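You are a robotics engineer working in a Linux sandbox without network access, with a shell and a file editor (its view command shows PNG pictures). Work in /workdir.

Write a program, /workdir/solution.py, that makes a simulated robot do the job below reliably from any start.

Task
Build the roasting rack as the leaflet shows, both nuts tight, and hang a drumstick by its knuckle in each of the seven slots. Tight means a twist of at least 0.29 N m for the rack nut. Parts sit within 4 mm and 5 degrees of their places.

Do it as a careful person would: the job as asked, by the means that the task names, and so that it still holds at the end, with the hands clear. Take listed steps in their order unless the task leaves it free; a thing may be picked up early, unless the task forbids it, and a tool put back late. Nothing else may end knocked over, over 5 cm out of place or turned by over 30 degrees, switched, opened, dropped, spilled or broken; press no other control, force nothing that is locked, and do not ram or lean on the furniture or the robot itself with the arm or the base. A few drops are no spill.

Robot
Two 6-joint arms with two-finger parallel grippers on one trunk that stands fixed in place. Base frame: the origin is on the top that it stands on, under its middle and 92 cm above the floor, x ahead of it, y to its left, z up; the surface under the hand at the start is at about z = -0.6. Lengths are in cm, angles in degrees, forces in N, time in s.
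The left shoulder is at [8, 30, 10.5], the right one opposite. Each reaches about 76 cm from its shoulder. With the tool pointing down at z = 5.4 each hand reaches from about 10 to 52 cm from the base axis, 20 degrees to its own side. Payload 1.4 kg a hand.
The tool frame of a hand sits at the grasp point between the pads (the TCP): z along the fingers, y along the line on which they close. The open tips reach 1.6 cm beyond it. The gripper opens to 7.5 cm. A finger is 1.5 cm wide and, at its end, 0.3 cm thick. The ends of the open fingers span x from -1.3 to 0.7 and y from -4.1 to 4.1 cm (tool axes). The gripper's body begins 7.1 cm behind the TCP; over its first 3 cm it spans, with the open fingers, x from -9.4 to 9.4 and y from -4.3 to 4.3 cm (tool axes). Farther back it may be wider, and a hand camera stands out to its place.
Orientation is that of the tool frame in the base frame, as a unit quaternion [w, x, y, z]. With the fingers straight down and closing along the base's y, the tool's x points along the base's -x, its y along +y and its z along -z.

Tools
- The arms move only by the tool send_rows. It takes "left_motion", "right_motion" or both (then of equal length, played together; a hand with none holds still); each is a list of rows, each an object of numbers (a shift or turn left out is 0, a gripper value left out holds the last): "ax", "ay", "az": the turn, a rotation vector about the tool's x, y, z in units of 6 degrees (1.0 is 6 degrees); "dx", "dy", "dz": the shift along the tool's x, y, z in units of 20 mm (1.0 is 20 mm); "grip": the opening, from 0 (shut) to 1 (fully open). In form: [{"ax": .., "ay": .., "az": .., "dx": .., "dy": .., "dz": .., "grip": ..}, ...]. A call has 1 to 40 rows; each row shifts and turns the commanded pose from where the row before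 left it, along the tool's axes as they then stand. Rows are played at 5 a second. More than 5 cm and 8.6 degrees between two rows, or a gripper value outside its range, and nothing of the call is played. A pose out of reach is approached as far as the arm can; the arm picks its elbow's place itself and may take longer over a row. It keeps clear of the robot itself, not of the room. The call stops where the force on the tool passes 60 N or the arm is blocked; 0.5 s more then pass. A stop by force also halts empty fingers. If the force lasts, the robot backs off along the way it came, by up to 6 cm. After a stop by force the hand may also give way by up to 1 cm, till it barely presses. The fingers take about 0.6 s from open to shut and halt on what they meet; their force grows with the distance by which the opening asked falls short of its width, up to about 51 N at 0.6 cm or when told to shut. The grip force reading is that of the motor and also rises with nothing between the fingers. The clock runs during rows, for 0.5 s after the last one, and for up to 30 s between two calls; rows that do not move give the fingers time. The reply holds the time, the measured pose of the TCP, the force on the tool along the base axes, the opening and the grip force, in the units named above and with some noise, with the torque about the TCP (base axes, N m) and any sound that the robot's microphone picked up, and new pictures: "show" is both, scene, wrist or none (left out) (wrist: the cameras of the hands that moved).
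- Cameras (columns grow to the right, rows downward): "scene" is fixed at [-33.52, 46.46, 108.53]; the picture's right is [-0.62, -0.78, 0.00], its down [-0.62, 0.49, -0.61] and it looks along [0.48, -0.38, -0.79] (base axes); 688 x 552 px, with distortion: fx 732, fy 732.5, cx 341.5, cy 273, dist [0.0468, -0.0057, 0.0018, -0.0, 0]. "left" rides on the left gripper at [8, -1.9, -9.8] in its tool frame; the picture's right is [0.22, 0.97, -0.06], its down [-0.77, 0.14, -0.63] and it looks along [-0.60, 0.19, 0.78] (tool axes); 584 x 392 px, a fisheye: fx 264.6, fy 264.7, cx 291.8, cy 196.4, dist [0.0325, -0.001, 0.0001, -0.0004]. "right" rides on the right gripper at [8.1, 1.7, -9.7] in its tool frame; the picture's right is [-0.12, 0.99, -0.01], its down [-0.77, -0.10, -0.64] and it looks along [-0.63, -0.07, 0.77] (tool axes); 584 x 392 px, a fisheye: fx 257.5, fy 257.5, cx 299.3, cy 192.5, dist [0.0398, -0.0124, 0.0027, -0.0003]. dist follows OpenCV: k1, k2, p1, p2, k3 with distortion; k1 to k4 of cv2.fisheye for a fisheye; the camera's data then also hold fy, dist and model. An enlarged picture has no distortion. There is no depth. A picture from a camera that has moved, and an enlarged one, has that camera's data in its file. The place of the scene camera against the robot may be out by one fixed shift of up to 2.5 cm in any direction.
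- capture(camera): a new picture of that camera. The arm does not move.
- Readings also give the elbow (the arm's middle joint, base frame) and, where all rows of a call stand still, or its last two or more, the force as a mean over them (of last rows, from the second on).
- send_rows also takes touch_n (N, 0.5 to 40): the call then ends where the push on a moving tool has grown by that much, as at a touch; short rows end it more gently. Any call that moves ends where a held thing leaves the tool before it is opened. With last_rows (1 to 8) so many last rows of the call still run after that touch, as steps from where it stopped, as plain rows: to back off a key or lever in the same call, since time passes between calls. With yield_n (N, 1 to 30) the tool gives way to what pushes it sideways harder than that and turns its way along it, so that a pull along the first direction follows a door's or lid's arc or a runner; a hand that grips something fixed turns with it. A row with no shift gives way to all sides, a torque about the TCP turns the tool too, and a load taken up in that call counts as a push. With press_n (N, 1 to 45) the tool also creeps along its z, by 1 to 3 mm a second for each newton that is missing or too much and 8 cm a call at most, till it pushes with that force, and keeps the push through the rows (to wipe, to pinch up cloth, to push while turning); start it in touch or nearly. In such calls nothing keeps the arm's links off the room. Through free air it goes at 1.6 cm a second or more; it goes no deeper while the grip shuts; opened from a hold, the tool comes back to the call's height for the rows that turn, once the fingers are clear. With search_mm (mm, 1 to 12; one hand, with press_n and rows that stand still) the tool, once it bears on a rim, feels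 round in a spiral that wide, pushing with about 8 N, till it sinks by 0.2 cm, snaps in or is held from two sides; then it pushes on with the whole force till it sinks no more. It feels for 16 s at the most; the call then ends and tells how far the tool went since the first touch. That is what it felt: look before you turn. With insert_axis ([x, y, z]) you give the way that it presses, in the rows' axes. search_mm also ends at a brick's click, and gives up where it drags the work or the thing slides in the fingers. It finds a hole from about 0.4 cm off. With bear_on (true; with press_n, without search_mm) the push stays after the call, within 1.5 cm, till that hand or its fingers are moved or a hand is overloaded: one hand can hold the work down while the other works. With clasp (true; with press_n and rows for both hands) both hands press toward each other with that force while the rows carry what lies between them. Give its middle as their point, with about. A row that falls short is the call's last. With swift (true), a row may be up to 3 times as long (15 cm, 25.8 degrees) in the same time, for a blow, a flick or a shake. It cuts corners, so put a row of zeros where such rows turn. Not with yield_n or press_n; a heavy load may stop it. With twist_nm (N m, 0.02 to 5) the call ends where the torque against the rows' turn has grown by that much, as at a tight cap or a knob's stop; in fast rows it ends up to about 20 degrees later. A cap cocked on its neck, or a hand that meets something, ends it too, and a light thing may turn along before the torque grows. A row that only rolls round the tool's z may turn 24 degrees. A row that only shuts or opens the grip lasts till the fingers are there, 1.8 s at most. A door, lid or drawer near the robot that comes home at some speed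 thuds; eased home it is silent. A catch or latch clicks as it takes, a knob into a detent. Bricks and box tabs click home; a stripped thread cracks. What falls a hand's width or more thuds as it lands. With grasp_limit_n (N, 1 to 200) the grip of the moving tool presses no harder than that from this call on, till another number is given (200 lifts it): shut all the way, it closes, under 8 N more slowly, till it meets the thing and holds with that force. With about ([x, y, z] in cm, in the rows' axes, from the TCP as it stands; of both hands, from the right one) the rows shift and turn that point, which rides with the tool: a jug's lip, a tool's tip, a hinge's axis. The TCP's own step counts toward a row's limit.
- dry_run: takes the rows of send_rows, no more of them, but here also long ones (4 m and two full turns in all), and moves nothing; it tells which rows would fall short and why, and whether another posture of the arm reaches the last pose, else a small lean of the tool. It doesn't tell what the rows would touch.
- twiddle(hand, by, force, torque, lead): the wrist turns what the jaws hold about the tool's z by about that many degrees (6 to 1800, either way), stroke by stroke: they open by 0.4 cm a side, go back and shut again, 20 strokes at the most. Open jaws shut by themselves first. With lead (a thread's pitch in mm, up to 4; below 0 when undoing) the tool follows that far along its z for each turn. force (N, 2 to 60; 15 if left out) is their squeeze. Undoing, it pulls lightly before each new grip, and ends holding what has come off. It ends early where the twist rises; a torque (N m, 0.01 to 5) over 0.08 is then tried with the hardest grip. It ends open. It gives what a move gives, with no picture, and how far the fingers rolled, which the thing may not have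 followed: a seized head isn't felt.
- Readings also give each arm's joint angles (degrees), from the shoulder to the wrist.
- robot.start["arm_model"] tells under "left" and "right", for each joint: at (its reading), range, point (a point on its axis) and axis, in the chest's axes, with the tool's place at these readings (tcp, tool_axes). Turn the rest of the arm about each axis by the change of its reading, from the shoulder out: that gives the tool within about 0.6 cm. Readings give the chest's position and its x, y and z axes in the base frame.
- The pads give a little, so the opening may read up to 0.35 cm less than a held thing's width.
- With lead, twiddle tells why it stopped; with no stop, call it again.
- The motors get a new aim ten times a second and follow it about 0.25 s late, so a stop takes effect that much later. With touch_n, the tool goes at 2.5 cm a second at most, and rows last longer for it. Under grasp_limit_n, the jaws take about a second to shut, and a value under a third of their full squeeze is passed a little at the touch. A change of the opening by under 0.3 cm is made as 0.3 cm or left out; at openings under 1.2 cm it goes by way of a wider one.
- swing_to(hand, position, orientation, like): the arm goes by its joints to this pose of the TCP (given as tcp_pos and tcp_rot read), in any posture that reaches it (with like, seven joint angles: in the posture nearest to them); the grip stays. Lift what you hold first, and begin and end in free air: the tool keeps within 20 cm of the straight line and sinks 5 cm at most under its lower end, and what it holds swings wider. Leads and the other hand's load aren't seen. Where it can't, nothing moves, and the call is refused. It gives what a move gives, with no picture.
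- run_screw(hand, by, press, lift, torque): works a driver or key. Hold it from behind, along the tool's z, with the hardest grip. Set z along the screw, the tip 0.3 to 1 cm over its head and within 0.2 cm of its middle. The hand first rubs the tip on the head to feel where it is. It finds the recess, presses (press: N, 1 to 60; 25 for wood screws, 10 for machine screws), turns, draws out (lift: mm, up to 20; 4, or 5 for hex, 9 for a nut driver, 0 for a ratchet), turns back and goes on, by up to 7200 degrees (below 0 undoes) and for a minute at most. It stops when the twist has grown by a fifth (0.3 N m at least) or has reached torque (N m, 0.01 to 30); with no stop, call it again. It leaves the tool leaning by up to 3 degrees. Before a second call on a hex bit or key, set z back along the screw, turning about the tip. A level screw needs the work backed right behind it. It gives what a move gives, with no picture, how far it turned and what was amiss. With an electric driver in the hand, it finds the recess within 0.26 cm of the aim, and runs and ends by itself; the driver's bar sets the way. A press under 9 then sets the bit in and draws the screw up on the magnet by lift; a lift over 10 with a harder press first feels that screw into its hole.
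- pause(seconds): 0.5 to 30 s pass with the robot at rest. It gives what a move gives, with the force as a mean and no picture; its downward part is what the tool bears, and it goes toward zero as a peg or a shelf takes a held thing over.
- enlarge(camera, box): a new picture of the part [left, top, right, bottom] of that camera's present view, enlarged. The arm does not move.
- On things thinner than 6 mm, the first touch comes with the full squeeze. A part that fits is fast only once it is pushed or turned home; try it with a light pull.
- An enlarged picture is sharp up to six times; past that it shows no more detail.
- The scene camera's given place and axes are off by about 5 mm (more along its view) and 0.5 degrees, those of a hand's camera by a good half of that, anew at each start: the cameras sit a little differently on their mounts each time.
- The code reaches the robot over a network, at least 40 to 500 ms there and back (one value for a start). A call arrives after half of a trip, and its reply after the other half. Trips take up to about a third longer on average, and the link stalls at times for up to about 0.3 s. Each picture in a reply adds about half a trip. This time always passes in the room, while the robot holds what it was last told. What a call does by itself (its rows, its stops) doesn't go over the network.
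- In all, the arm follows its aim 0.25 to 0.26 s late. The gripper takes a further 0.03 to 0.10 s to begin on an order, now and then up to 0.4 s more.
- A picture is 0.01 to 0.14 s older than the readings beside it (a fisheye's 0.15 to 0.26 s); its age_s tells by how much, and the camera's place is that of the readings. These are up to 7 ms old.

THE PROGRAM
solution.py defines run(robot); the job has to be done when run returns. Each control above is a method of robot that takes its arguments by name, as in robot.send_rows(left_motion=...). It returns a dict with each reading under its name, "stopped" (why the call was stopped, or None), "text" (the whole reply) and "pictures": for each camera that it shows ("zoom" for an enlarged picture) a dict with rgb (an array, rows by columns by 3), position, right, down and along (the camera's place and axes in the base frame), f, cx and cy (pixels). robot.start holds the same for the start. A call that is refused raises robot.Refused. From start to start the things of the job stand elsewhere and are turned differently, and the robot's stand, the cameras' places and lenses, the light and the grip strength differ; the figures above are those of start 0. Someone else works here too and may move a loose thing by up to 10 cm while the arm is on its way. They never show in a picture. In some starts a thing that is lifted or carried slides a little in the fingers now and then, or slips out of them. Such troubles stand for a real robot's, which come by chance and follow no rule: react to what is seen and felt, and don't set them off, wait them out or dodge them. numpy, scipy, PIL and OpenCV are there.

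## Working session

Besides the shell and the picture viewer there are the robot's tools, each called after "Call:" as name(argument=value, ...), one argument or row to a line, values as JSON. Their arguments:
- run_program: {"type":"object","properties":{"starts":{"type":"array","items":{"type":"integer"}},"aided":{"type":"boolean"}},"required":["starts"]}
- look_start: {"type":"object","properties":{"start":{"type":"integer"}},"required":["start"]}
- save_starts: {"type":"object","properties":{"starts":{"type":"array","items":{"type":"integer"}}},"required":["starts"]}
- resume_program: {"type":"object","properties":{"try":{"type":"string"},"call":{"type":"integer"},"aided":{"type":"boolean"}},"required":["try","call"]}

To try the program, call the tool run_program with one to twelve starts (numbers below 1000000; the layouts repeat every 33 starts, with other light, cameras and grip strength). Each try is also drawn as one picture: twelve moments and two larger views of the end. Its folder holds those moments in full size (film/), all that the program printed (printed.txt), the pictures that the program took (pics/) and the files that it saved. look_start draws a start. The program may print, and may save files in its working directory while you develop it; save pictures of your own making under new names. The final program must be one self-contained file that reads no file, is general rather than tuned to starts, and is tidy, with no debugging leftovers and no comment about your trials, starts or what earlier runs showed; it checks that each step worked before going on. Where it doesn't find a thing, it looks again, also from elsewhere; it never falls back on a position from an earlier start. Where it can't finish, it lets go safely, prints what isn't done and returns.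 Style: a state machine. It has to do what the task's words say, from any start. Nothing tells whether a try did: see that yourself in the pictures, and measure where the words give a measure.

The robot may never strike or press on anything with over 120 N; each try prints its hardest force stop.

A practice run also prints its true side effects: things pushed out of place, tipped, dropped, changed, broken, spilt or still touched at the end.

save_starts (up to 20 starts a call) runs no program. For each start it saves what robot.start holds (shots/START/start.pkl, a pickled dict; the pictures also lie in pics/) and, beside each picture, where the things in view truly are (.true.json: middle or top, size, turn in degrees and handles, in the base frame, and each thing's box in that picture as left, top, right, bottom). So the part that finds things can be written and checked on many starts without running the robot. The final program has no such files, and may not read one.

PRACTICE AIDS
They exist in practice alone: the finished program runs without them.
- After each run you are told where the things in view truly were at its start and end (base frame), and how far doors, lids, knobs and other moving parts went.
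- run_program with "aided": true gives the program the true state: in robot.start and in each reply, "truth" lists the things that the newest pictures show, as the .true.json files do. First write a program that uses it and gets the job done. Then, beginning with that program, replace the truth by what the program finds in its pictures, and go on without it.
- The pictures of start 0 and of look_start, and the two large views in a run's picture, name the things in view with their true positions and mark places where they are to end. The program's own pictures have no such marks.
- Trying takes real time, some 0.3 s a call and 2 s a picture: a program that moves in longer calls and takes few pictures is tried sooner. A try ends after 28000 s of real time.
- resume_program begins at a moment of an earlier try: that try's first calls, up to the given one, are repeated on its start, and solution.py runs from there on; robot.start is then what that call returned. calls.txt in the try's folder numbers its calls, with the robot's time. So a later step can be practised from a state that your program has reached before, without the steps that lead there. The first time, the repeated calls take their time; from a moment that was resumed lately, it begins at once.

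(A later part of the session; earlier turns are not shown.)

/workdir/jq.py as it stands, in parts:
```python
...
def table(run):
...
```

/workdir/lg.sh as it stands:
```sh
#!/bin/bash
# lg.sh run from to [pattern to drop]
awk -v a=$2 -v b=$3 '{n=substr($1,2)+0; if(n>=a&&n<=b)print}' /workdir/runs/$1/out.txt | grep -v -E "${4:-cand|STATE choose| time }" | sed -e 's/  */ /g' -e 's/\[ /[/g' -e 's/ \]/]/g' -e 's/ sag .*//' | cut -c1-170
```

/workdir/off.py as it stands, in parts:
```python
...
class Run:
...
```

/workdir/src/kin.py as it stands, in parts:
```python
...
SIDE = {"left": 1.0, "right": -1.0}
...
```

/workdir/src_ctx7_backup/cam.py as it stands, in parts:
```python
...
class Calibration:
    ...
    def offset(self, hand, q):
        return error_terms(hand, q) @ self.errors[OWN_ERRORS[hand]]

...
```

```bash
cd /workdir && dmesg 2>/dev/null | tail -3; ./lg.sh 030_start51 120 800 'fast|cand|time|choose' | cut -c1-190 | awk '!/fit[0-9]+ nut .* LL$/ || NR%6==0' | head -120
```

```text
[121] fit10 tray [19.3 -3.49 -0.] d [-0. 0. 0.] [-0. -0. 0.03] sup 0.97 0.68 30 LL
[121] above [-0.02 0.06 0.36]
[123] below [-0.31 -0.31 -0.67] [-0.1 1.6 0.8]
[124] pushed [-0.22 -0.15 -1.14] [0.8 1.8 0.8]
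[125] home [0.54 0.18 -0.1] [-1.4 -1. 7.3]
[130] fit11 standing post [19.87 -15.71 0.42] d [0.24 0.17 0.01] [-0.44 0.5 -0.38] sup 0.89 0.48 96 L
[130] STATE lay_rail
[130] ease rail -10.11 0.88 0.97 [19.3 -3.49 2.36] [0. -0. 1.]
[130] fetch rail [43.73 -3.53 2.28] left 0.97 z [0.52 -0. -0.85]
[135] fit12 rail [43.63 -3.43 2.22] d [-0.1 0.1 -0.06] [0.07 0.02 0.09] sup 0.87 0.52 175 L
[137] fit13 rail [43.16 -3.73 2.02] d [-0.47 -0.3 -0.2] [-0.12 0.94 -0.32] sup 0.93 0.56 144 -
[146] miss [0.04 -0. 0.06] [1.8 -1.4 1.9]
[147] open -0.03 58.90
[150] TROUBLE lay_rail stopped in row 1 (left hand): the held thing left the tool; the commanded pose is now the measured one
[150] STATE recover
[152] STATE search
[162] adopt rail [43.39 -3.14 2.27] [-0. -0. 1.] 0.57 0.92
[162] STATE lay_rail
[162] ease rail -10.57 1.10 1.07 [19.3 -3.49 2.36] [0. -0. 1.]
[162] fetch rail [43.39 -3.14 2.27] left 1.07 z [0.65 0. -0.76]
[167] fit14 rail [42.86 -3.36 2.15] d [-0.53 -0.22 -0.12] [-0.03 0. 0.27] sup 0.88 0.56 168 -
[169] fit15 rail [42.78 -3.41 2.17] d [-0.08 -0.06 0.02] [-0.04 0.02 -0.14] sup 0.84 0.53 135 -
[174] miss [-0.02 0.03 0.08] [0.4 -0.2 0.7]
[175] open -0.02 58.90
[178] fit16 rail [19.17 -3.14 6.22] d [-0.07 -0.04 -0.05] [0.1 0.1 0.16] sup 0.84 0.48 100 -
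[182] STATE lay_rail
[182] fetch rail [19.3 -3.49 2.36] right 0.90 z [-0.47 0.44 -0.77]
[187] fit17 rail [19.62 -3.81 2.21] d [0.33 -0.32 -0.15] [0.03 0.04 0.12] sup 0.96 0.71 171 -
[189] fit18 rail [19.83 -3.83 2.2] d [0.2 -0.02 -0.01] [0.07 0.03 -0.12] sup 1.00 0.73 135 -
[197] miss [0.05 -0.06 -0.] [1.4 1.7 -0.7]
[198] open -0.02 58.50
[201] TROUBLE lay_rail stopped in row 7 (right hand): the held thing left the tool; the commanded pose is now the measured one
[201] STATE recover
[203] STATE search
[214] adopt rail [18.86 -4.75 2.12] [-0. 0. 1.] 0.61 0.96
[214] STATE lay_rail
[214] fetch rail [18.86 -4.75 2.12] left 0.90 z [0. -0. -1.]
[219] fit19 rail [18.89 -4.65 2.16] d [0.03 0.1 0.04] [-0.02 -0.04 -0.] sup 0.95 0.49 151 L
[221] fit20 rail [18.87 -4.65 2.19] d [-0.03 0.01 0.03] [-0. -0.03 0.08] sup 0.81 0.45 120 L
[230] miss [0.13 -0.04 -0.93] [1.3 0.9 12.6]
[231] open -0.06 59.10
[235] fit21 rail [19.06 -4.34 16.39] d [-0.08 0.02 0.02] [-1.73 -0.21 -0.4] sup 0.90 0.58 224 LL
[235] fit22 frame [19.75 -3.13 -0.] d [0.45 0.36 -0.] [0. 0. 0.59] sup 0.78 0.45 250 LL
[242] fit23 frame [19.81 -3.07 0.] d [0.06 0.06 0.] [-0. 0. -0.11] sup 0.67 0.40 224 LL
[242] above [-0.03 -0.43 -0.08 0.07 -0.42 -0.07]
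[248] fit24 frame [19.72 -3.14 -0.] d [-0.09 -0.07 -0.] [0. -0. 0.13] sup 0.74 0.44 224 LL
[248] above [0.18 -0.02 -0.09 0.18 -0.02 0.02]
[254] fit25 frame [19.72 -3.14 -0.] d [-0.01 0. -0.] [0. -0. -0.] sup 0.78 0.45 227 LL
[254] above [0.32 -0.13 0.65 0.21 -0.13 0.41]
[256] below [-0.2 0.1 -0.17 -0.17 0.1 -0.17] [0.3 -1.4 0.7]
[257] circled [-0.07 -0.08 -0.16 -0.15 -0.08 -0.25] [2.1 -2.9 2.1]
[258] circled [-0.07 -0.12 -0.18 -0.06 -0.13 -0.36] [0.9 -2.2 1.4]
[259] circled [-0.22 0.41 -1.37 -0.32 0.39 -0.57] [1.9 -3. -0.3]
[260] pushed [-0.09 0.39 -1.21 -0.13 0.39 -0.76] [1. -3. -0.7]
[261] home [-0.11 0.23 0.03 -0.08 0.23 0.03] [0.4 -3.6 3.6]
[266] fit26 rail [19.58 -3.06 14.46] d [-0.14 0.08 -0.09] [0.15 0.47 -0.11] sup 0.91 0.59 155 L
[266] rail [-0.08 -0.14 14.11] [-0.46 0.17 -0.11]
[266] STATE fit_nut
[266] fetch nut [37.38 -6.62 0.84] right 2.08 z [0.24 -0.1 -0.97]
[271] fit27 nut [37.34 -6.62 0.87] d [-0.04 0. 0.03] [0. -0. 0.] sup 0.95 0.53 42 L
[275] miss [0.02 0.02 0.01] [0.5 0. 0.3]
[276] open -0.14 23.50
[277] stroke -170 -290 0.26 [0.34 0. -0.94 -8.22 0. 1.74]
[283] fit28 nut [20.62 -15.1 18.06] d [0.07 0.03 0.02] [0.01 0.4 -0.01] sup 0.89 0.54 74 LLLL
[283] fit29 rail [19.58 -2.95 14.53] d [-0.12 0.2 -0.] [-0.03 -0.56 0.13] sup 0.79 0.49 236 LLLL
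[283] fit30 stud [20.35 -15.53 0.38] d [0.13 -0.19 -0.02] [0. 0. 0.] sup 0.93 0.58 86 LL
[283] fit31 stud [20.35 -15.55 0.38] d [0.01 -0.02 -0.] [0. 0. 0.] sup 1.00 0.56 44 L
[288] above [0.02 -0.07 0.48]
[290] below [-0.02 -0.08 -0.49] [-0.2 0.3 3.3]
[291] pushed [-0.12 -0.1 -0.49] [1. -0.1 2.1]
[301] braced [-0.22 0.06 0.06] [0.2 0.1 6.2]
[305] fit32 nut [20.08 -15.55 15.23] d [-0.13 -0.01 0.1] [-0. 0. -0.] sup 0.93 0.53 82 LL
[345] fit38 nut [20.1 -15.54 15.05] d [-0.02 0. 0.09] [-0. 0. 0.] sup 0.86 0.50 80 LL
[385] fit44 nut [20.11 -15.57 14.85] d [-0.02 -0.01 0.07] [-0. -0. 0.] sup 0.85 0.50 80 LL
[399] wrench 5.00 [-0.01 -0.01 -0.01 0.03 0.01] 0.06 2.50 [0.6 -1. 6.8] left [-0.5, -1.1, 3.3]
[411] wrench 5.33 [0. 0.02 0.02 -0.01 0.04] 0.07 2.50 [-1.7 -0.6 6.7] left [0.0, -1.3, 3.8]
[423] wrench 5.67 [0.01 -0.03 -0.01 0.02 0.01] 0.07 2.50 [0.2 -0.1 9.6] left [0.5, -0.7, 3.0]
[435] wrench 6.00 [-0.04 0.01 -0.01 -0.04 -0.07] 0.06 2.50 [-0.5 -0.3 9.7] left [0.0, -1.3, 3.0]
[447] wrench 6.33 [-0.01 -0.01 -0.01 0.01 0.05] 0.06 2.49 [-1.4 -0.8 9.9] left [0.3, -0.8, 3.2]
[460] wrench 6.67 [0. 0. 0.02 0.01 0.01] 0.06 2.49 [-1.1 0.4 13.1] left [1.3, 0.1, 5.4]
[474] wrench 7.00 [0.01 0.02 0.07 0.08 0.08 0.13] 0.07 2.50 [-1. -1.3 12.9] left [0.1, 0.1, 5.7]
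[491] wrench 7.33 [0.18 0.18 0.22 0.25 0.3 0.28 0.28 0.28] 0.07 2.50 [0.4 0.1 9.4] left [1.1, -0.3, 4.7]
[496] STATE check
[511] fit53 rail [19.6 -3.02 14.56] d [0.02 -0.07 0.03] [0.03 -0.88 -0.32] sup 0.88 0.56 933 LLLLLLLL
[511] fit54 nut [20.16 -15.48 14.64] d [0.08 0.19 0.07] [0. 0. 0.] sup 0.74 0.39 207 LLLLL
[511] seen nut 12.10 [12.18 0.13 0.07]
[511] STATE fit_nut
[511] stroke -160 -290 0.26 [0.34 0. -0.94 -8.22 0. 1.74]
[523] braced [-0.15 0.06 0.06] [0.5 -2.3 7.8]
[536] wrench 7.69 [0.42 0.33 0.34 0.38 0.37] 0.07 2.48 [-1.8 -2. 13.5] left [0.3, -0.9, 7.0]
[541] STATE check
[556] fit57 rail [19.64 -2.99 14.57] d [0.04 0.03 0.01] [-0. -0.11 -0.08] sup 0.88 0.58 845 LLLLLLLL
[556] fit58 nut [20.18 -15.45 14.61] d [0.11 0.09 0.02] [0. 0. -0.] sup 0.73 0.43 217 LLLLL
[556] seen nut 12.10 [12.17 0.13 0.03]
[556] STATE fit_nut
[556] stroke -160 -290 0.26 [0.34 0. -0.94 -8.22 0. 1.74]
[569] braced [-0.23 0.01 0.09] [1.3 -1.3 5.3]
[579] wrench 8.06 [0.44 0.45] 0.07 2.49 [-0.4 -2.9 16.9] left [1.9, -0.6, 5.9]
[584] STATE check
[599] fit61 rail [19.61 -2.98 14.57] d [-0.02 0.01 -0.] [0.04 -0.11 0.02] sup 0.87 0.55 962 LLLLLLLL
[599] fit62 nut [20.16 -15.46 14.6] d [0.16 0.1 0.01] [0. 0. -0.] sup 0.77 0.44 216 LLLLL
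[599] seen nut 12.10 [12.19 0.14 0.03]
[599] STATE fit_nut
[599] fetch nut [37.41 0.72 0.83] left 2.28 z [-0.11 -0.23 -0.97]
[603] fit63 nut [37.49 0.76 0.86] d [0.08 0.05 0.03] [-0. 0. -0.] sup 0.98 0.58 41 L
[608] miss [-0.12 0.01 -0.05] [1.8 -0.9 1.1]
[609] open -0.10 22.70
[610] stroke -220 -440 0.26 [-0.17 0.3 -0.94 7.83 -0.69 1.74]
[616] fit64 nut [19.46 9.12 17.48] d [-0.04 -0.02 -0.08] [0. 0.76 0.] sup 0.86 0.53 80 LLLL
[616] fit65 rail [19.64 -2.99 14.56] d [0.02 -0.01 -0.] [-0.02 0.37 0.07] sup 0.80 0.50 292 LLLL
[616] fit66 stud [19.56 9.37 0.39] d [0.04 -0.03 -0.03] [0. 0. 0.] sup 0.91 0.52 88 LL
[616] fit67 stud [19.57 9.35 0.39] d [0.01 -0.02 -0.] [0. 0. -0.] sup 0.95 0.47 44 L
[623] above [0.46 -0.67 0.33]
[629] above [0.47 -0.66 0.38]
[635] above [0.45 -0.79 0.4]
[637] below [0.37 -0.86 0.05] [-0.4 1.5 2.4]
[638] circled [0.42 -0.75 0.1] [1.7 -2.1 5.3]
[639] circled [0.44 -0.62 -0.35] [2.7 -2.1 2.9]
[640] circled [0.31 -0.42 -0.67] [0.4 -1.5 0.4]
[641] pushed [0.2 -0.36 -0.68] [0.8 -2.1 1.4]
```

```bash
cd /workdir && ./lg.sh 030_start51 642 800 'fast|cand|time|choose' | cut -c1-170 | head -40; python jq.py 030_start51 610 645 | cut -c1-170;  python jq.py 030_start51 146 151 | cut -c1-190; python jq.py 030_start51 197 201 | cut -c1-190
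```

```text
[649] braced [-0.05 0.03 -0.02] [-0.4 0.4 8.2]
[653] fit68 nut [19.16 8.27 14.72] d [-0.07 -1.08 -0.39] [-0. 0. 0.] sup 0.80 0.41 76 LL
[660] fit69 nut [18.55 7.47 14.67] d [-0.61 -0.8 -0.4] [-0. -0. 0.] sup 0.74 0.39 76 LL
[670] fit70 nut [18.06 6.3 14.56] d [-0.49 -1.17 -0.45] [0. 0. 0.] sup 0.68 0.37 78 LL
[680] fit71 nut [17.49 6.32 14.32] d [-0.57 0.02 -0.64] [-0. 0. -0.] sup 0.73 0.39 64 LL
[685] TROUBLE fit_nut the fingers have missed the nut
[685] STATE recover
[688] STATE fit_nut
[688] stroke -230 -430 0.34 [-0.3 0.17 -0.94 8.12 -0.4 1.74]
[693] fit72 nut [17.67 6.45 14.25] d [0.19 0.13 -0.07] [0. -0. -0.] sup 0.93 0.60 80 LL
[701] braced [-0.04 -0.13 -0.04] [0.2 0.6 8.3]
[705] fit73 nut [17.64 6.25 14.21] d [-0.04 -0.2 -0.75] [-0. 0. -0.] sup 0.71 0.37 86 LL
[712] TROUBLE fit_nut stopped in row 6 (left hand): the held thing left the tool; the commanded pose is now the measured one
[712] STATE recover
[715] STATE fit_nut
[715] stroke -220 -440 0.26 [-0.17 0.3 -0.94 7.83 -0.69 1.74]
[720] fit74 nut [18.69 6.4 14.25] d [1.05 0.15 0.04] [0. -0. 0.] sup 0.83 0.53 84 LL
[731] braced [-0.07 -0.16 0.02] [0.6 0.8 4.7]
[735] fit75 nut [18.08 6. 14.23] d [-0.6 -0.4 -0.68] [-0. 0. -0.] sup 0.68 0.36 78 LL
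[740] TROUBLE fit_nut the fingers have missed the nut
[740] STATE recover
[743] STATE fit_nut
[743] stroke -220 -440 0.17 [-0.17 0.3 -0.94 7.83 -0.69 1.74]
[748] fit76 nut [18.65 4.79 14.25] d [0.57 -1.22 0.03] [0. -0. -0.] sup 0.88 0.55 82 LL
[753] fit77 nut [18.35 4.74 14.88] d [-0.31 -0.04 -0.03] [-0. -0. -0.] sup 0.24 0.11 80 LL
[753] TROUBLE fit_nut the nut is not where it was
[753] STATE recover
[754] STATE check
[766] fit78 rail [21.32 -3.88 14.6] d [1.68 -0.89 0.03] [-0.11 -0.72 -7.07] sup 0.83 0.53 847 LLLLLLLL
[766] fit79 nut [20.35 -16.28 14.72] d [0. 0.06 0.12] [0. 0. -0.] sup 0.78 0.40 175 LLLLL
[766] seen nut 12.10 [12.13 0.13 0.08]
[766] fit80 nut [20.39 5.21 14.16] d [-0.91 1.25 -0.75] [-0. 0. -0.] sup 0.65 0.34 208 LLLLL
[766] seen nut -12.10 [-8.76 -1.7 -0.35]
[766] STATE fit_nut
[766] stroke -200 -440 0.09 [-0.25 0.43 -0.87 8.02 -1.02 1.74]
[770] fit81 nut [20.46 5.16 14.18] d [0.07 -0.05 0.02] [0. -0. 0.] sup 0.79 0.47 73 LL
[775] fit82 nut [20.81 6.36 14.82] d [0.35 1.2 -0.1] [-0. -0. 0.] sup 0.36 0.16 78 LL
[775] TROUBLE fit_nut the nut is not where it was
[775] STATE recover
[776] STATE check
610 l 7 q -45.4 32.7 73.9 62.3 -17.7 -73.5 | c-q 0.0 -1.6 -1.7 1.6 0.3 -0.2 | p 36.8 -2.7 7.2 | F -1 0 -1 tz -0.01 op 2.55  
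611 l 25 q -60.1 -9.3 96.4 72.4 1.4 18.2 | c-q -0.6 -1.3 -0.1 0.3 0.9 0.2 | p 18.3 6.6 19.8 | F 2 -1 2 tz -0.01 op 2.55  
614 l 25 q -59.5 -8.2 94.8 85.6 9.0 107.1 | c-q -0.1 -0.0 -1.5 2.3 0.5 0.4 | p 18.3 6.0 20.0 | F -0 1 -3 tz -0.02 op 2.55  
617 l 4 q -61.1 -5.6 95.5 85.6 10.8 110.0 | c-q -0.4 -0.2 -0.5 2.3 0.7 0.0 | p 18.4 5.6 18.5 | F -0 1 -2 tz 0.06 op 2.55  
618 l 1 q -61.2 -5.2 95.4 85.6 10.8 109.9 | c-q -0.5 -0.2 -1.2 2.3 0.9 0.4 | p 18.4 5.5 18.4 | F 1 2 -3 tz -0.02 op 2.55  
619 l 1 q -61.2 -5.2 95.2 85.8 11.0 110.1 | c-q -0.6 -0.7 -1.2 2.1 0.8 0.4 | p 18.4 5.5 18.4 | F -0 2 -3 tz 0.01 op 2.55  
620 l 1 q -61.4 -5.2 94.8 85.8 11.0 110.1 | c-q -0.5 -0.9 -0.9 2.1 0.8 0.5 | p 18.4 5.4 18.6 | F 0 1 -3 tz 0.00 op 2.55  
621 l 1 q -61.6 -5.3 95.0 85.7 11.1 110.2 | c-q -0.3 -0.9 -0.2 2.2 0.8 0.4 | p 18.4 5.4 18.6 | F 2 -2 -0 tz 0.00 op 2.55  
624 l 1 q -61.5 -5.3 95.0 85.6 10.9 110.1 | c-q -0.5 -1.0 -0.8 2.3 0.5 0.4 | p 18.3 5.4 18.6 | F 1 -1 -0 tz 0.00 op 2.55  
625 l 1 q -61.6 -5.3 95.0 85.6 11.1 110.2 | c-q -0.5 -0.8 -0.9 2.3 0.7 0.4 | p 18.3 5.4 18.6 | F 0 -1 -1 tz -0.01 op 2.55  
626 l 1 q -61.6 -5.3 94.9 85.7 11.1 110.2 | c-q -0.5 -0.9 -0.9 2.2 0.5 0.4 | p 18.3 5.3 18.6 | F 1 -1 0 tz 0.03 op 2.55  
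627 l 1 q -61.6 -5.3 94.9 85.7 11.1 110.2 | c-q -0.5 -1.0 -0.7 2.2 0.4 0.4 | p 18.3 5.3 18.6 | F 1 -1 0 tz 0.01 op 2.55  
630 l 1 q -61.7 -5.3 94.9 85.7 11.1 110.2 | c-q -0.6 -0.7 -0.8 2.2 0.5 0.6 | p 18.3 5.3 18.6 | F -0 1 -0 tz 0.01 op 2.55  
631 l 1 q -61.7 -5.4 95.0 85.6 11.1 110.2 | c-q -0.6 -0.8 -0.9 2.3 0.4 0.7 | p 18.3 5.4 18.6 | F 0 1 -2 tz 0.00 op 2.55  
632 l 1 q -61.7 -5.3 95.0 85.6 11.1 110.2 | c-q -0.7 -0.4 -1.2 2.3 0.5 0.7 | p 18.3 5.3 18.6 | F -0 1 -2 tz -0.02 op 2.55  
633 l 1 q -61.8 -5.3 94.9 85.6 11.1 110.3 | c-q -0.6 -0.5 -1.1 2.3 0.4 0.7 | p 18.3 5.3 18.6 | F 0 2 -3 tz -0.01 op 2.55  
636 l 4 q -62.5 -4.7 95.2 85.6 11.5 111.8 | c-q -0.4 0.1 0.2 2.3 0.9 0.0 | p 18.2 5.1 18.3 | F -0 0 2 tz 0.00 op 2.55  
637 l 4 q -62.4 -4.7 95.2 85.7 11.5 111.5 | c-q -0.3 0.1 0.4 2.2 0.7 -0.0 | p 18.2 5.2 18.2 | F -0 2 2 tz -0.01 op 2.55  
638 l 12 q -62.6 -4.8 95.2 85.8 12.1 111.5 | c-q -0.1 -0.3 0.9 2.1 0.1 0.2 | p 18.2 5.3 18.3 | F 2 -2 5 tz -0.04 op 2.55  
639 l 12 q -62.2 -4.3 95.7 85.6 11.8 111.1 | c-q -0.6 -0.9 0.4 2.3 0.4 0.5 | p 18.3 5.4 17.8 | F 3 -2 3 tz -0.02 op 2.55  
640 l 12 q -61.9 -4.2 96.4 85.6 11.4 111.1 | c-q -0.9 -0.9 -0.4 2.3 0.8 0.6 | p 18.2 5.6 17.4 | F 0 -2 0 tz -0.03 op 2.55  
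641 l 2 q -62.0 -4.9 97.1 85.2 11.3 111.2 | c-q -0.8 -1.1 -0.1 2.2 1.0 0.4 | p 18.1 5.7 17.5 | F 1 -2 1 tz -0.05 op 2.55  
642 l 39 q -59.7 -4.7 97.3 84.1 -18.0 -112.9 | c-q -0.3 -0.2 -1.2 3.2 0.8 -0.1 | p 18.9 5.4 17.3 | F -2 1 -3 tz 0.03 op 2.54  
643 r 1 q -0.3 -19.9 84.3 85.5 0.4 0.4 | c-q 1.1 0.3 -0.5 0.2 -0.4 -0.8 | p 26.7 -30.0 28.4 | F 0 0 -2 tz 0.03 op 1.09 G1.1 
644 r 8 q 53.4 -16.3 103.6 76.5 -7.6 -24.2 | c-q 1.4 0.8 0.1 -0.4 -0.9 -1.5 | p 19.2 -12.9 18.7 | F 1 -1 2 tz 0.06 op 1.09  
146 l 1 q -47.3 41.6 70.5 37.0 17.7 39.3 | c-q 0.1 -0.3 0.9 -0.4 -0.3 -0.0 | p 44.4 -8.0 4.2 | F 2 -1 2 tz 0.01 op 5.42  
147 l 1 q -47.3 41.7 70.4 37.1 18.0 39.4 | c-q 0.0 -0.3 1.0 -0.5 -0.6 -0.1 | p 44.4 -8.0 4.2 | F 1 -1 1 tz 0.04 op 4.27 G0.0 
148 l 7 q -47.1 40.9 64.4 45.2 18.0 39.2 | c-q -0.1 -1.0 -1.7 0.8 -0.3 0.1 | p 44.2 -7.5 7.2 | F 1 0 -2 tz 0.04 op 4.33  
149 l 33 q -47.1 40.9 63.3 45.5 17.8 39.1 | c-q -20.5 -27.7 39.6 -1.0 -49.2 -105.3 | p 44.4 -7.7 7.7 | F 2 -2 -0 tz 0.02 op 0.00  stopped in row 1 (left hand): the held thing left the tool; 
151 l 4 q -47.0 41.1 63.2 45.6 17.9 39.2 | c-q -0.0 -0.2 0.1 -0.1 -0.0 -0.1 | p 44.4 -7.6 7.6 | F -1 0 -0 tz -0.02 op 0.00  
197 r 1 q 47.1 13.8 116.2 49.8 41.2 83.0 | c-q 0.1 -0.2 -0.6 0.6 0.8 0.6 | p 21.1 -2.4 2.2 | F 1 2 -1 tz 0.05 op 5.43  
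198 r 1 q 47.1 13.8 116.2 49.8 41.2 83.2 | c-q 0.1 -0.1 -0.6 0.6 0.8 0.5 | p 21.1 -2.5 2.2 | F 0 0 0 tz -0.03 op 4.28 G0.0 
199 r 7 q 46.9 10.4 110.6 59.3 41.2 83.7 | c-q 0.3 -0.8 -1.2 0.5 0.4 -0.1 | p 21.1 -2.6 6.2 | F 0 1 -3 tz -0.04 op 4.27  
200 r 40 q 49.8 8.0 105.5 65.0 30.5 61.6 | c-q 20.3 -19.7 -2.9 11.6 -60.2 -121.9 | p 20.9 -4.5 8.6 | F -1 -0 -2 tz -0.01 op 0.00  stopped in row 7 (right hand): the held thing left the tool;
```

```bash
cd /workdir && cat > a_.py <<'E'
from off import *
import jq,glob
for d in sorted(glob.glob('runs/030*')+glob.glob('runs/026*')):
    n=d[5:]
    try: R=Run(n,9999); J=R.J; tb=jq.table(n)
    except Exception as e: continue
    s=n
    for h in SIDE:
        rows=[(c,q) for i,hh,_,c,q,r,_ in tb if hh==h and not np.isnan(q).any() and not np.isnan(c).any()]
        Q=np.array([q for c,q in rows]); k=Q[:,3].argmax(); o=J.calibration.offset(h,Q[k])
        s+='  %s maxJ4 %.1f cmd %.1f off %.1f (const %.1f)'%(h[0],Q[k,3],rows[k][0][3],o[3],J.calibration.errors[(h!='left')*21+3])
    print(s)
E
python a_.py; sed -n 188,240p src/cam.py
```

```text
026_start33  l maxJ4 86.5 cmd 86.0 off -0.0 (const -0.4)  r maxJ4 87.8 cmd 88.0 off 1.0 (const 0.7)
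026_start41  l maxJ4 87.8 cmd 87.8 off 0.6 (const 0.4)  r maxJ4 87.4 cmd 87.4 off 3.2 (const 3.0)
026_start42  l maxJ4 87.6 cmd 87.8 off -3.9 (const -4.2)  r maxJ4 87.6 cmd 87.6 off -3.2 (const -3.2)
026_start45  l maxJ4 87.6 cmd 87.6 off 2.3 (const 2.3)  r maxJ4 87.9 cmd 87.9 off -1.3 (const -1.4)
026_start48  l maxJ4 87.9 cmd 88.3 off -1.2 (const -1.4)  r maxJ4 87.8 cmd 88.3 off -3.8 (const -3.9)
026_start49  l maxJ4 86.5 cmd 86.0 off -2.4 (const -2.7)  r maxJ4 86.2 cmd 86.0 off -0.2 (const -0.4)
026_start56  l maxJ4 87.4 cmd 87.8 off 3.7 (const 3.2)  r maxJ4 87.6 cmd 88.1 off -0.8 (const -0.9)
026_start57  l maxJ4 87.3 cmd 88.3 off -0.3 (const -0.7)  r maxJ4 88.3 cmd 87.1 off -0.8 (const -0.9)
026_start58  l maxJ4 88.0 cmd 88.0 off -1.6 (const -1.8)  r maxJ4 87.6 cmd 88.0 off 0.2 (const 0.0)
026_start65  l maxJ4 86.8 cmd 86.0 off -1.3 (const -1.7)  r maxJ4 87.8 cmd 87.8 off -3.4 (const -3.5)
030_start44  l maxJ4 87.6 cmd 87.5 off 0.9 (const 0.9)  r maxJ4 87.5 cmd 87.9 off 1.2 (const 1.1)
030_start46  l maxJ4 87.4 cmd 87.7 off 1.1 (const 1.0)  r maxJ4 87.6 cmd 87.8 off -0.2 (const -0.2)
030_start50  l maxJ4 86.6 cmd 86.0 off -4.2 (const -4.5)  r maxJ4 86.4 cmd 86.0 off 3.9 (const 3.6)
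030_start51  l maxJ4 86.3 cmd 87.0 off 6.8 (const 6.2)  r maxJ4 87.5 cmd 87.5 off -3.7 (const -3.9)
030_start52  l maxJ4 87.2 cmd 87.5 off 2.3 (const 2.0)  r maxJ4 87.8 cmd 87.4 off -2.0 (const -2.0)
030_start53  l maxJ4 83.4 cmd 84.0 off 0.4 (const 0.0)  r maxJ4 83.2 cmd 84.0 off 0.4 (const 0.0)
030_start55  l maxJ4 87.4 cmd 87.7 off 0.7 (const 0.5)  r maxJ4 87.7 cmd 87.3 off 3.8 (const 3.5)
030_start59  l maxJ4 87.4 cmd 87.9 off 1.6 (const 1.4)  r maxJ4 87.6 cmd 87.6 off -3.5 (const -3.5)
030_start60  l maxJ4 87.6 cmd 87.3 off 0.4 (const 0.3)  r maxJ4 87.6 cmd 87.9 off -0.1 (const -0.3)
030_start62  l maxJ4 87.8 cmd 87.4 off -3.0 (const -3.1)  r maxJ4 87.5 cmd 87.9 off 2.9 (const 2.7)
030_start63  l maxJ4 87.6 cmd 86.9 off 0.8 (const 0.7)  r maxJ4 87.6 cmd 87.8 off 0.4 (const 0.2)
030_start64  l maxJ4 87.8 cmd 87.5 off -2.1 (const -2.3)  r maxJ4 87.5 cmd 87.4 off 2.8 (const 2.8)
    return i, j[i]


def landing(view, uv):
    """Where pixels fall on the counter, and how that changes with the camera's turn and place."""
    points = view.on_level(uv, 0)
    v = points - view.eye
    slide = np.zeros((len(v), 2, 3))
    slide[:, 0, 0] = slide[:, 1, 1] = 1
    slide[:, :, 2] = -v[:, :2] / v[:, 2:]
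    return points, np.concatenate([np.cross(v[:, None], slide), slide], -1)


def error_terms(hand, q):
    """How each of an arm's errors adds to its joint angles."""
    frames = chain(hand, q)
    weights = [(k, frames[k][..., :3, :] @ (*c, 1), 0.0981 * m) for k, m, c in LINK_MASSES]
    M = np.zeros(np.shape(q) + ERROR_MEAN.shape) + np.eye(6, len(ERROR_MEAN))
    for j in range(1, 5):
        lever = sum(w * (c - frames[j][..., :3, 3]) for k, c, w in weights if k >= j)
        M[..., j, 5 + j] = np.cross(lever, frames[j][..., :3, JOINT_AXES[j]])[..., 2]
    M[..., 3, 10], M[..., 4, 11] = np.tanh(M[..., 3, 8] / 0.1), np.tanh(M[..., 4, 9] / 0.1)
    return M


class Calibration:
    """Where the hands truly are: learnt, and checked at each picture, from the specks of the counter."""

    def __init__(self, start):
        self.mount = {h: inv(read_pose(start, h)) @ camera_pose(start["pictures"][h]) for h in SIDE}
        self.errors, self.doubt = np.tile(ERROR_MEAN, 2), ERROR_DOUBT
        self.marks, self.patterns = np.zeros((0, 3)), np.zeros((0, 81), np.float32)

    def offset(self, hand, q):
        return error_terms(hand, q) @ self.errors[OWN_ERRORS[hand]]

    def stand(self, hand):
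        return self.errors[OWN_ERRORS[hand]][18:]

    def camera(self, hand):
        """The camera's true pose in the tool frame."""
        e, mount = self.errors[OWN_ERRORS[hand]], self.mount[hand]
        return pose(turn(e[12:15]) @ mount[:3, :3], mount[:3, 3] + e[15:18])

    def view(self, picture, hand, opening):
        view = View(picture, hand, inverse(hand, camera_pose(picture) @ inv(self.mount[hand])), opening)
        self.place(view, np.zeros(6))
        return view

    def place(self, view, play):
        """Set a view's pose; gives how its turn and place change with the errors and the play."""
        hand, terms = view.hand, error_terms(view.hand, view.q)
        frames = [shifted(f, self.stand(hand)) for f in chain(hand, view.q + self.offset(hand, view.q) + play)]
```

```bash
cd /workdir && ./lg.sh 030_start59 150 1023 'fast|cand|time|choose|fit[0-9]+ (nut|stud|knuckle)|miss|open|slid' | grep -v -E "wrench.*\[(-?0\.0?[0-9]? ?)+\]" | cut -c1-175 | head -90
```

```text
[155] adopt rail [46.45 -17.45 2.16] [-0.02 -0. 1.] 0.72 0.97
[155] STATE lay_rail
[155] fetch rail [46.45 -17.45 2.16] right 1.06 z [0.5 0.13 -0.86]
[159] fit13 rail [46.41 -17.44 2.12] d [-0.04 0.02 -0.04] [-0.01 -0. -0.18] sup 0.92 0.59 179 L
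[161] fit14 rail [46.17 -17.24 2.01] d [-0.24 0.2 -0.11] [0.04 0.08 0.23] sup 0.92 0.55 143 -
[175] fit15 rail [25.79 -19.79 17.14] d [0.02 -0.01 0.13] [0.25 1.26 0.22] sup 0.85 0.49 281 LL
[175] fit16 frame [25.45 -20.1 -0.] d [0.04 -0.1 -0.] [0. 0. -0.09] sup 0.64 0.40 417 LL
[181] fit17 frame [25.45 -20.11 -0.] d [-0. -0.01 0.] [0. 0. 0.] sup 0.70 0.43 299 LL
[181] above [0.01 0.03 0.38 -0.06 0.01 0.34]
[183] below [-0.2 0.14 -0.42 -0.3 0.12 -0.17] [1.1 0.8 1.2]
[184] circled [-0.37 0.28 -0.72 -0.46 0.25 -0.2] [1.7 1.1 1.1]
[185] pushed [0.15 0.42 -0.72 0.1 0.4 -0.2] [0.7 -0.8 1.6]
[186] circled [-0.49 0.15 -0.61 -0.59 0.12 -0.2] [0.4 -0.2 1.9]
[187] circled [-0.42 0.3 -0.7 -0.54 0.27 -0.24] [0.4 0.4 0.1]
[188] pushed [0.06 0.42 -0.78 -0.01 0.39 -0.22] [0.6 -0.5 1.5]
[189] circled [-0.37 0.34 -0.65 -0.44 0.32 -0.22] [0.7 -0.6 1.1]
[190] pushed [0.06 0.42 -0.71 0.06 0.41 -0.21] [0.3 -0.1 1.9]
[194] fit18 rail [25.41 -20.05 16.87] d [0.01 -0. 0.12] [0.29 1.18 0.22] sup 0.88 0.49 279 LL
[194] fit19 frame [25.17 -19.56 0.01] d [-0.28 0.55 0.01] [0. 0. -0.32] sup 0.72 0.42 378 LL
[201] fit20 frame [25.16 -19.55 0.01] d [-0.01 0.02 0.] [-0. 0. 0.] sup 0.70 0.42 298 LL
[201] above [0. -0.04 0.39 0.06 -0.03 0.38]
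[203] below [-0.22 0.05 -0.39 -0.22 0.05 -0.2] [0.8 1.4 0.9]
[204] circled [-0.28 0.1 -0.48 -0.36 0.08 -0.21] [1.6 -0.9 1.5]
[205] circled [-0.39 0.11 -0.58 -0.45 0.1 -0.2] [1.9 0.6 1.1]
[206] circled [-0.44 0.11 -0.61 -0.51 0.1 -0.19] [1.4 -0.6 0.8]
[207] circled [-0.46 0.15 -0.47 -0.48 0.14 -0.22] [2.4 -0.3 2.4]
[211] fit21 rail [25.07 -19.48 17.12] d [0.01 -0.01 0.13] [0.27 1.19 0.19] sup 0.84 0.48 279 LL
[211] fit22 frame [25.03 -19.28 0.01] d [-0.13 0.27 0.] [0. 0. -0.51] sup 0.69 0.41 412 LL
[218] fit23 frame [25.03 -19.27 0.01] d [-0.01 0. 0.] [-0. 0. 0.06] sup 0.72 0.42 298 LL
[218] above [0.08 -0.04 0.42 0.05 -0.04 0.36]
[220] below [-0.3 -0.09 -0.49 -0.29 -0.08 -0.56] [-0.6 -0.9 0.5]
[221] pushed [-0.07 0.04 -0.78 0.01 0.06 -0.76] [0.9 0.7 0.9]
[222] home [0.25 0.02 0.05 0.31 0.03 -0.02] [0.8 0.1 1.6]
[227] fit24 rail [25.17 -19.26 13.55] d [0.15 0.02 -0.03] [-0.29 0.24 -0.65] sup 0.80 0.48 179 L
[227] rail [0.01 0.16 14.17] [-0.29 -0.24 -0.65]
[227] STATE fit_nut
[227] fetch nut [42.47 -21.83 0.81] right 2.16 z [0.06 0.25 -0.97]
[238] stroke -210 -350 0.26 [0.64 0. -0.77 -8.53 0. 1.68]
[244] fit27 rail [25.09 -19.22 13.57] d [0.02 0.05 0.01] [0.06 -0.84 -0.12] sup 0.75 0.44 304 LLLL
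[248] above [-0.04 0.01 0.42]
[250] below [-0.03 -0.01 -0.43] [0. -0.9 0.2]
[251] pushed [-0.13 0.01 -0.57] [1.4 -1.3 1.6]
[262] braced [-0.16 0.02 -0.15] [-0.5 -0.6 2.4]
[364] wrench 5.44 [0.03 0.22 0.3 0.36 0.39 0.43] 0.06 2.34 [-2. 0.1 10.4] left [0.8, 0.0, 3.0]
[369] STATE check
[383] fit43 rail [25.16 -19.43 13.56] d [0.07 -0.21 -0.01] [0.04 -0.45 -0.14] sup 0.92 0.59 893 LLLLLLLL
[383] seen nut 12.10 [12.03 -0.06 -0.01]
[383] STATE fit_nut
[383] fetch nut [38.46 -13.29 0.79] left 2.06 z [0.12 -0.41 -0.91]
[395] stroke -280 -420 0.42 [-0.17 0.3 -0.94 7.33 -0.69 1.74]
[401] fit47 rail [25.23 -19.51 13.57] d [0.07 -0.08 0.02] [-0.03 0.6 0.1] sup 0.85 0.57 253 LLLL
[408] above [-0.11 0.11 -0.14]
[414] above [-0.03 0.14 -0.18]
[420] above [-0.06 0.13 -0.18]
[422] below [-0.09 0.1 -0.62] [0. -1.1 3.6]
[423] pushed [-0.09 0.2 -0.63] [0.2 -2.2 5.5]
[431] braced [-0.22 -0.04 -0.22] [0.2 0.3 6.7]
[577] wrench 5.44 [-0.01 -0.02 0.04 0.07 0.07 0.09 0.13] 0.07 2.39 [-2.6 2.2 1.8] right [0.4, 0.4, 7.4]
[600] wrench 5.83 [0.13 0.2 0.2 0.2 0.26 0.26 0.29 0.29 0.34 0.32 0.3 0.34] 0.07 2.39 [-1.6 3.3 3.3] right [-1.1, -0.2, 10.4]
[605] STATE check
[620] fit64 rail [26.03 -19.64 13.6] d [0.79 -0.12 0.04] [0.32 -1.19 -5.37] sup 0.91 0.63 698 LLLLLLLL
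[620] seen nut 12.10 [12.01 -0.04 0.04]
[620] seen nut -12.10 [-12.22 -0.04 0.02]
[620] STATE fit_nut
[620] stroke -270 -410 0.42 [-0.17 0.3 -0.94 7.33 -0.69 1.74]
[635] braced [-0.19 0.07 -0.21] [-0.7 0.9 6.5]
[654] wrench 6.22 [0.33 0.3 0.31 0.32 0.36 0.37 0.37 0.43 0.44] 0.07 2.35 [1.5 1.5 8.2] right [-0.5, -0.3, 10.0]
[659] STATE check
[672] fit69 rail [26.78 -19.87 13.6] d [0.75 -0.23 -0.01] [0.03 0.29 -4.18] sup 0.79 0.51 853 LLLLLLLL
[672] seen nut 12.10 [12.03 -0.04 0.01]
[672] seen nut -12.10 [-12.23 -0. -0.02]
[672] STATE hang_drumstick
[672] fetch knuckle [42.27 -47.97 1.95] right 1.10 z [-0. -0. -1.]
[676] fit72 drumstick [42.24 -47.9 2.] d [-0.01 0.07 0.04] [-0.19 0.04 -0.12] sup 0.76 0.46 72 L
[684] fit73 drumstick [43.32 -43.07 13.25] d [-0.02 0. -0.] [-0.02 -0.12 -0.] sup 0.95 0.56 95 LL
[684] upright 42.38 slant 41.50 tilt 0.02 way 346.40 40 0.41 4.60 [-0.17 -0. 0.76]
[688] fit74 drumstick [21.9 -22.74 14.99] d [0.01 0. 0.] [-0.02 0.08 0.] sup 0.92 0.53 102 LL
[688] upright 42.14 slant -0.92 tilt 0.02 way 346.40 40 0.41 4.30 [-0. -0.02 0.79]
[688] fit75 rail [26.42 -19.76 13.6] d [-0.34 0.1 0.] [0.05 -0.12 0.41] sup 0.68 0.36 127 LL
[691] fit77 rail [26.31 -19.75 13.59] d [-0.12 0.01 0.] [-0.22 0.1 -0.15] sup 0.66 0.35 111 LL
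[700] held 2.16 0.88 tip 0.28 [0.01 -0.01 0.8] at [0.01 -1.88 0.79]
[705] hung (2.9, -1) [0.09 -1.94 0.01]
[705] STATE hang_drumstick
[705] fetch knuckle [31.51 -40.67 2.1] right 1.08 z [0.11 0.14 -0.98]
[709] fit80 drumstick [31.48 -40.69 2.09] d [-0.03 -0.02 -0.] [-0.06 0.07 -0.08] sup 0.81 0.46 73 L
[724] fit81 drumstick [28.32 -44.53 13.46] d [-0.02 -0. -0.01] [-0.01 -0.05 0.] sup 0.83 0.46 115 LL
[724] upright 22.67 slant 12.99 tilt 0.12 way 1.67 20 0.56 2.10 [-0.15 -0. 0.77]
[727] fit82 drumstick [21.58 -28.39 14.99] d [0.03 -0. 0.01] [0.02 0.17 -0.] sup 0.84 0.50 118 LL
[727] upright 20.07 slant -2.29 tilt 0.10 way 1.67 20 0.56 7.60 [-0.13 0.03 0.72]
[727] fit83 rail [26.45 -19.83 13.62] d [0.08 -0.06 0.] [0.07 -0.38 -0.37] sup 0.83 0.46 103 LL
```

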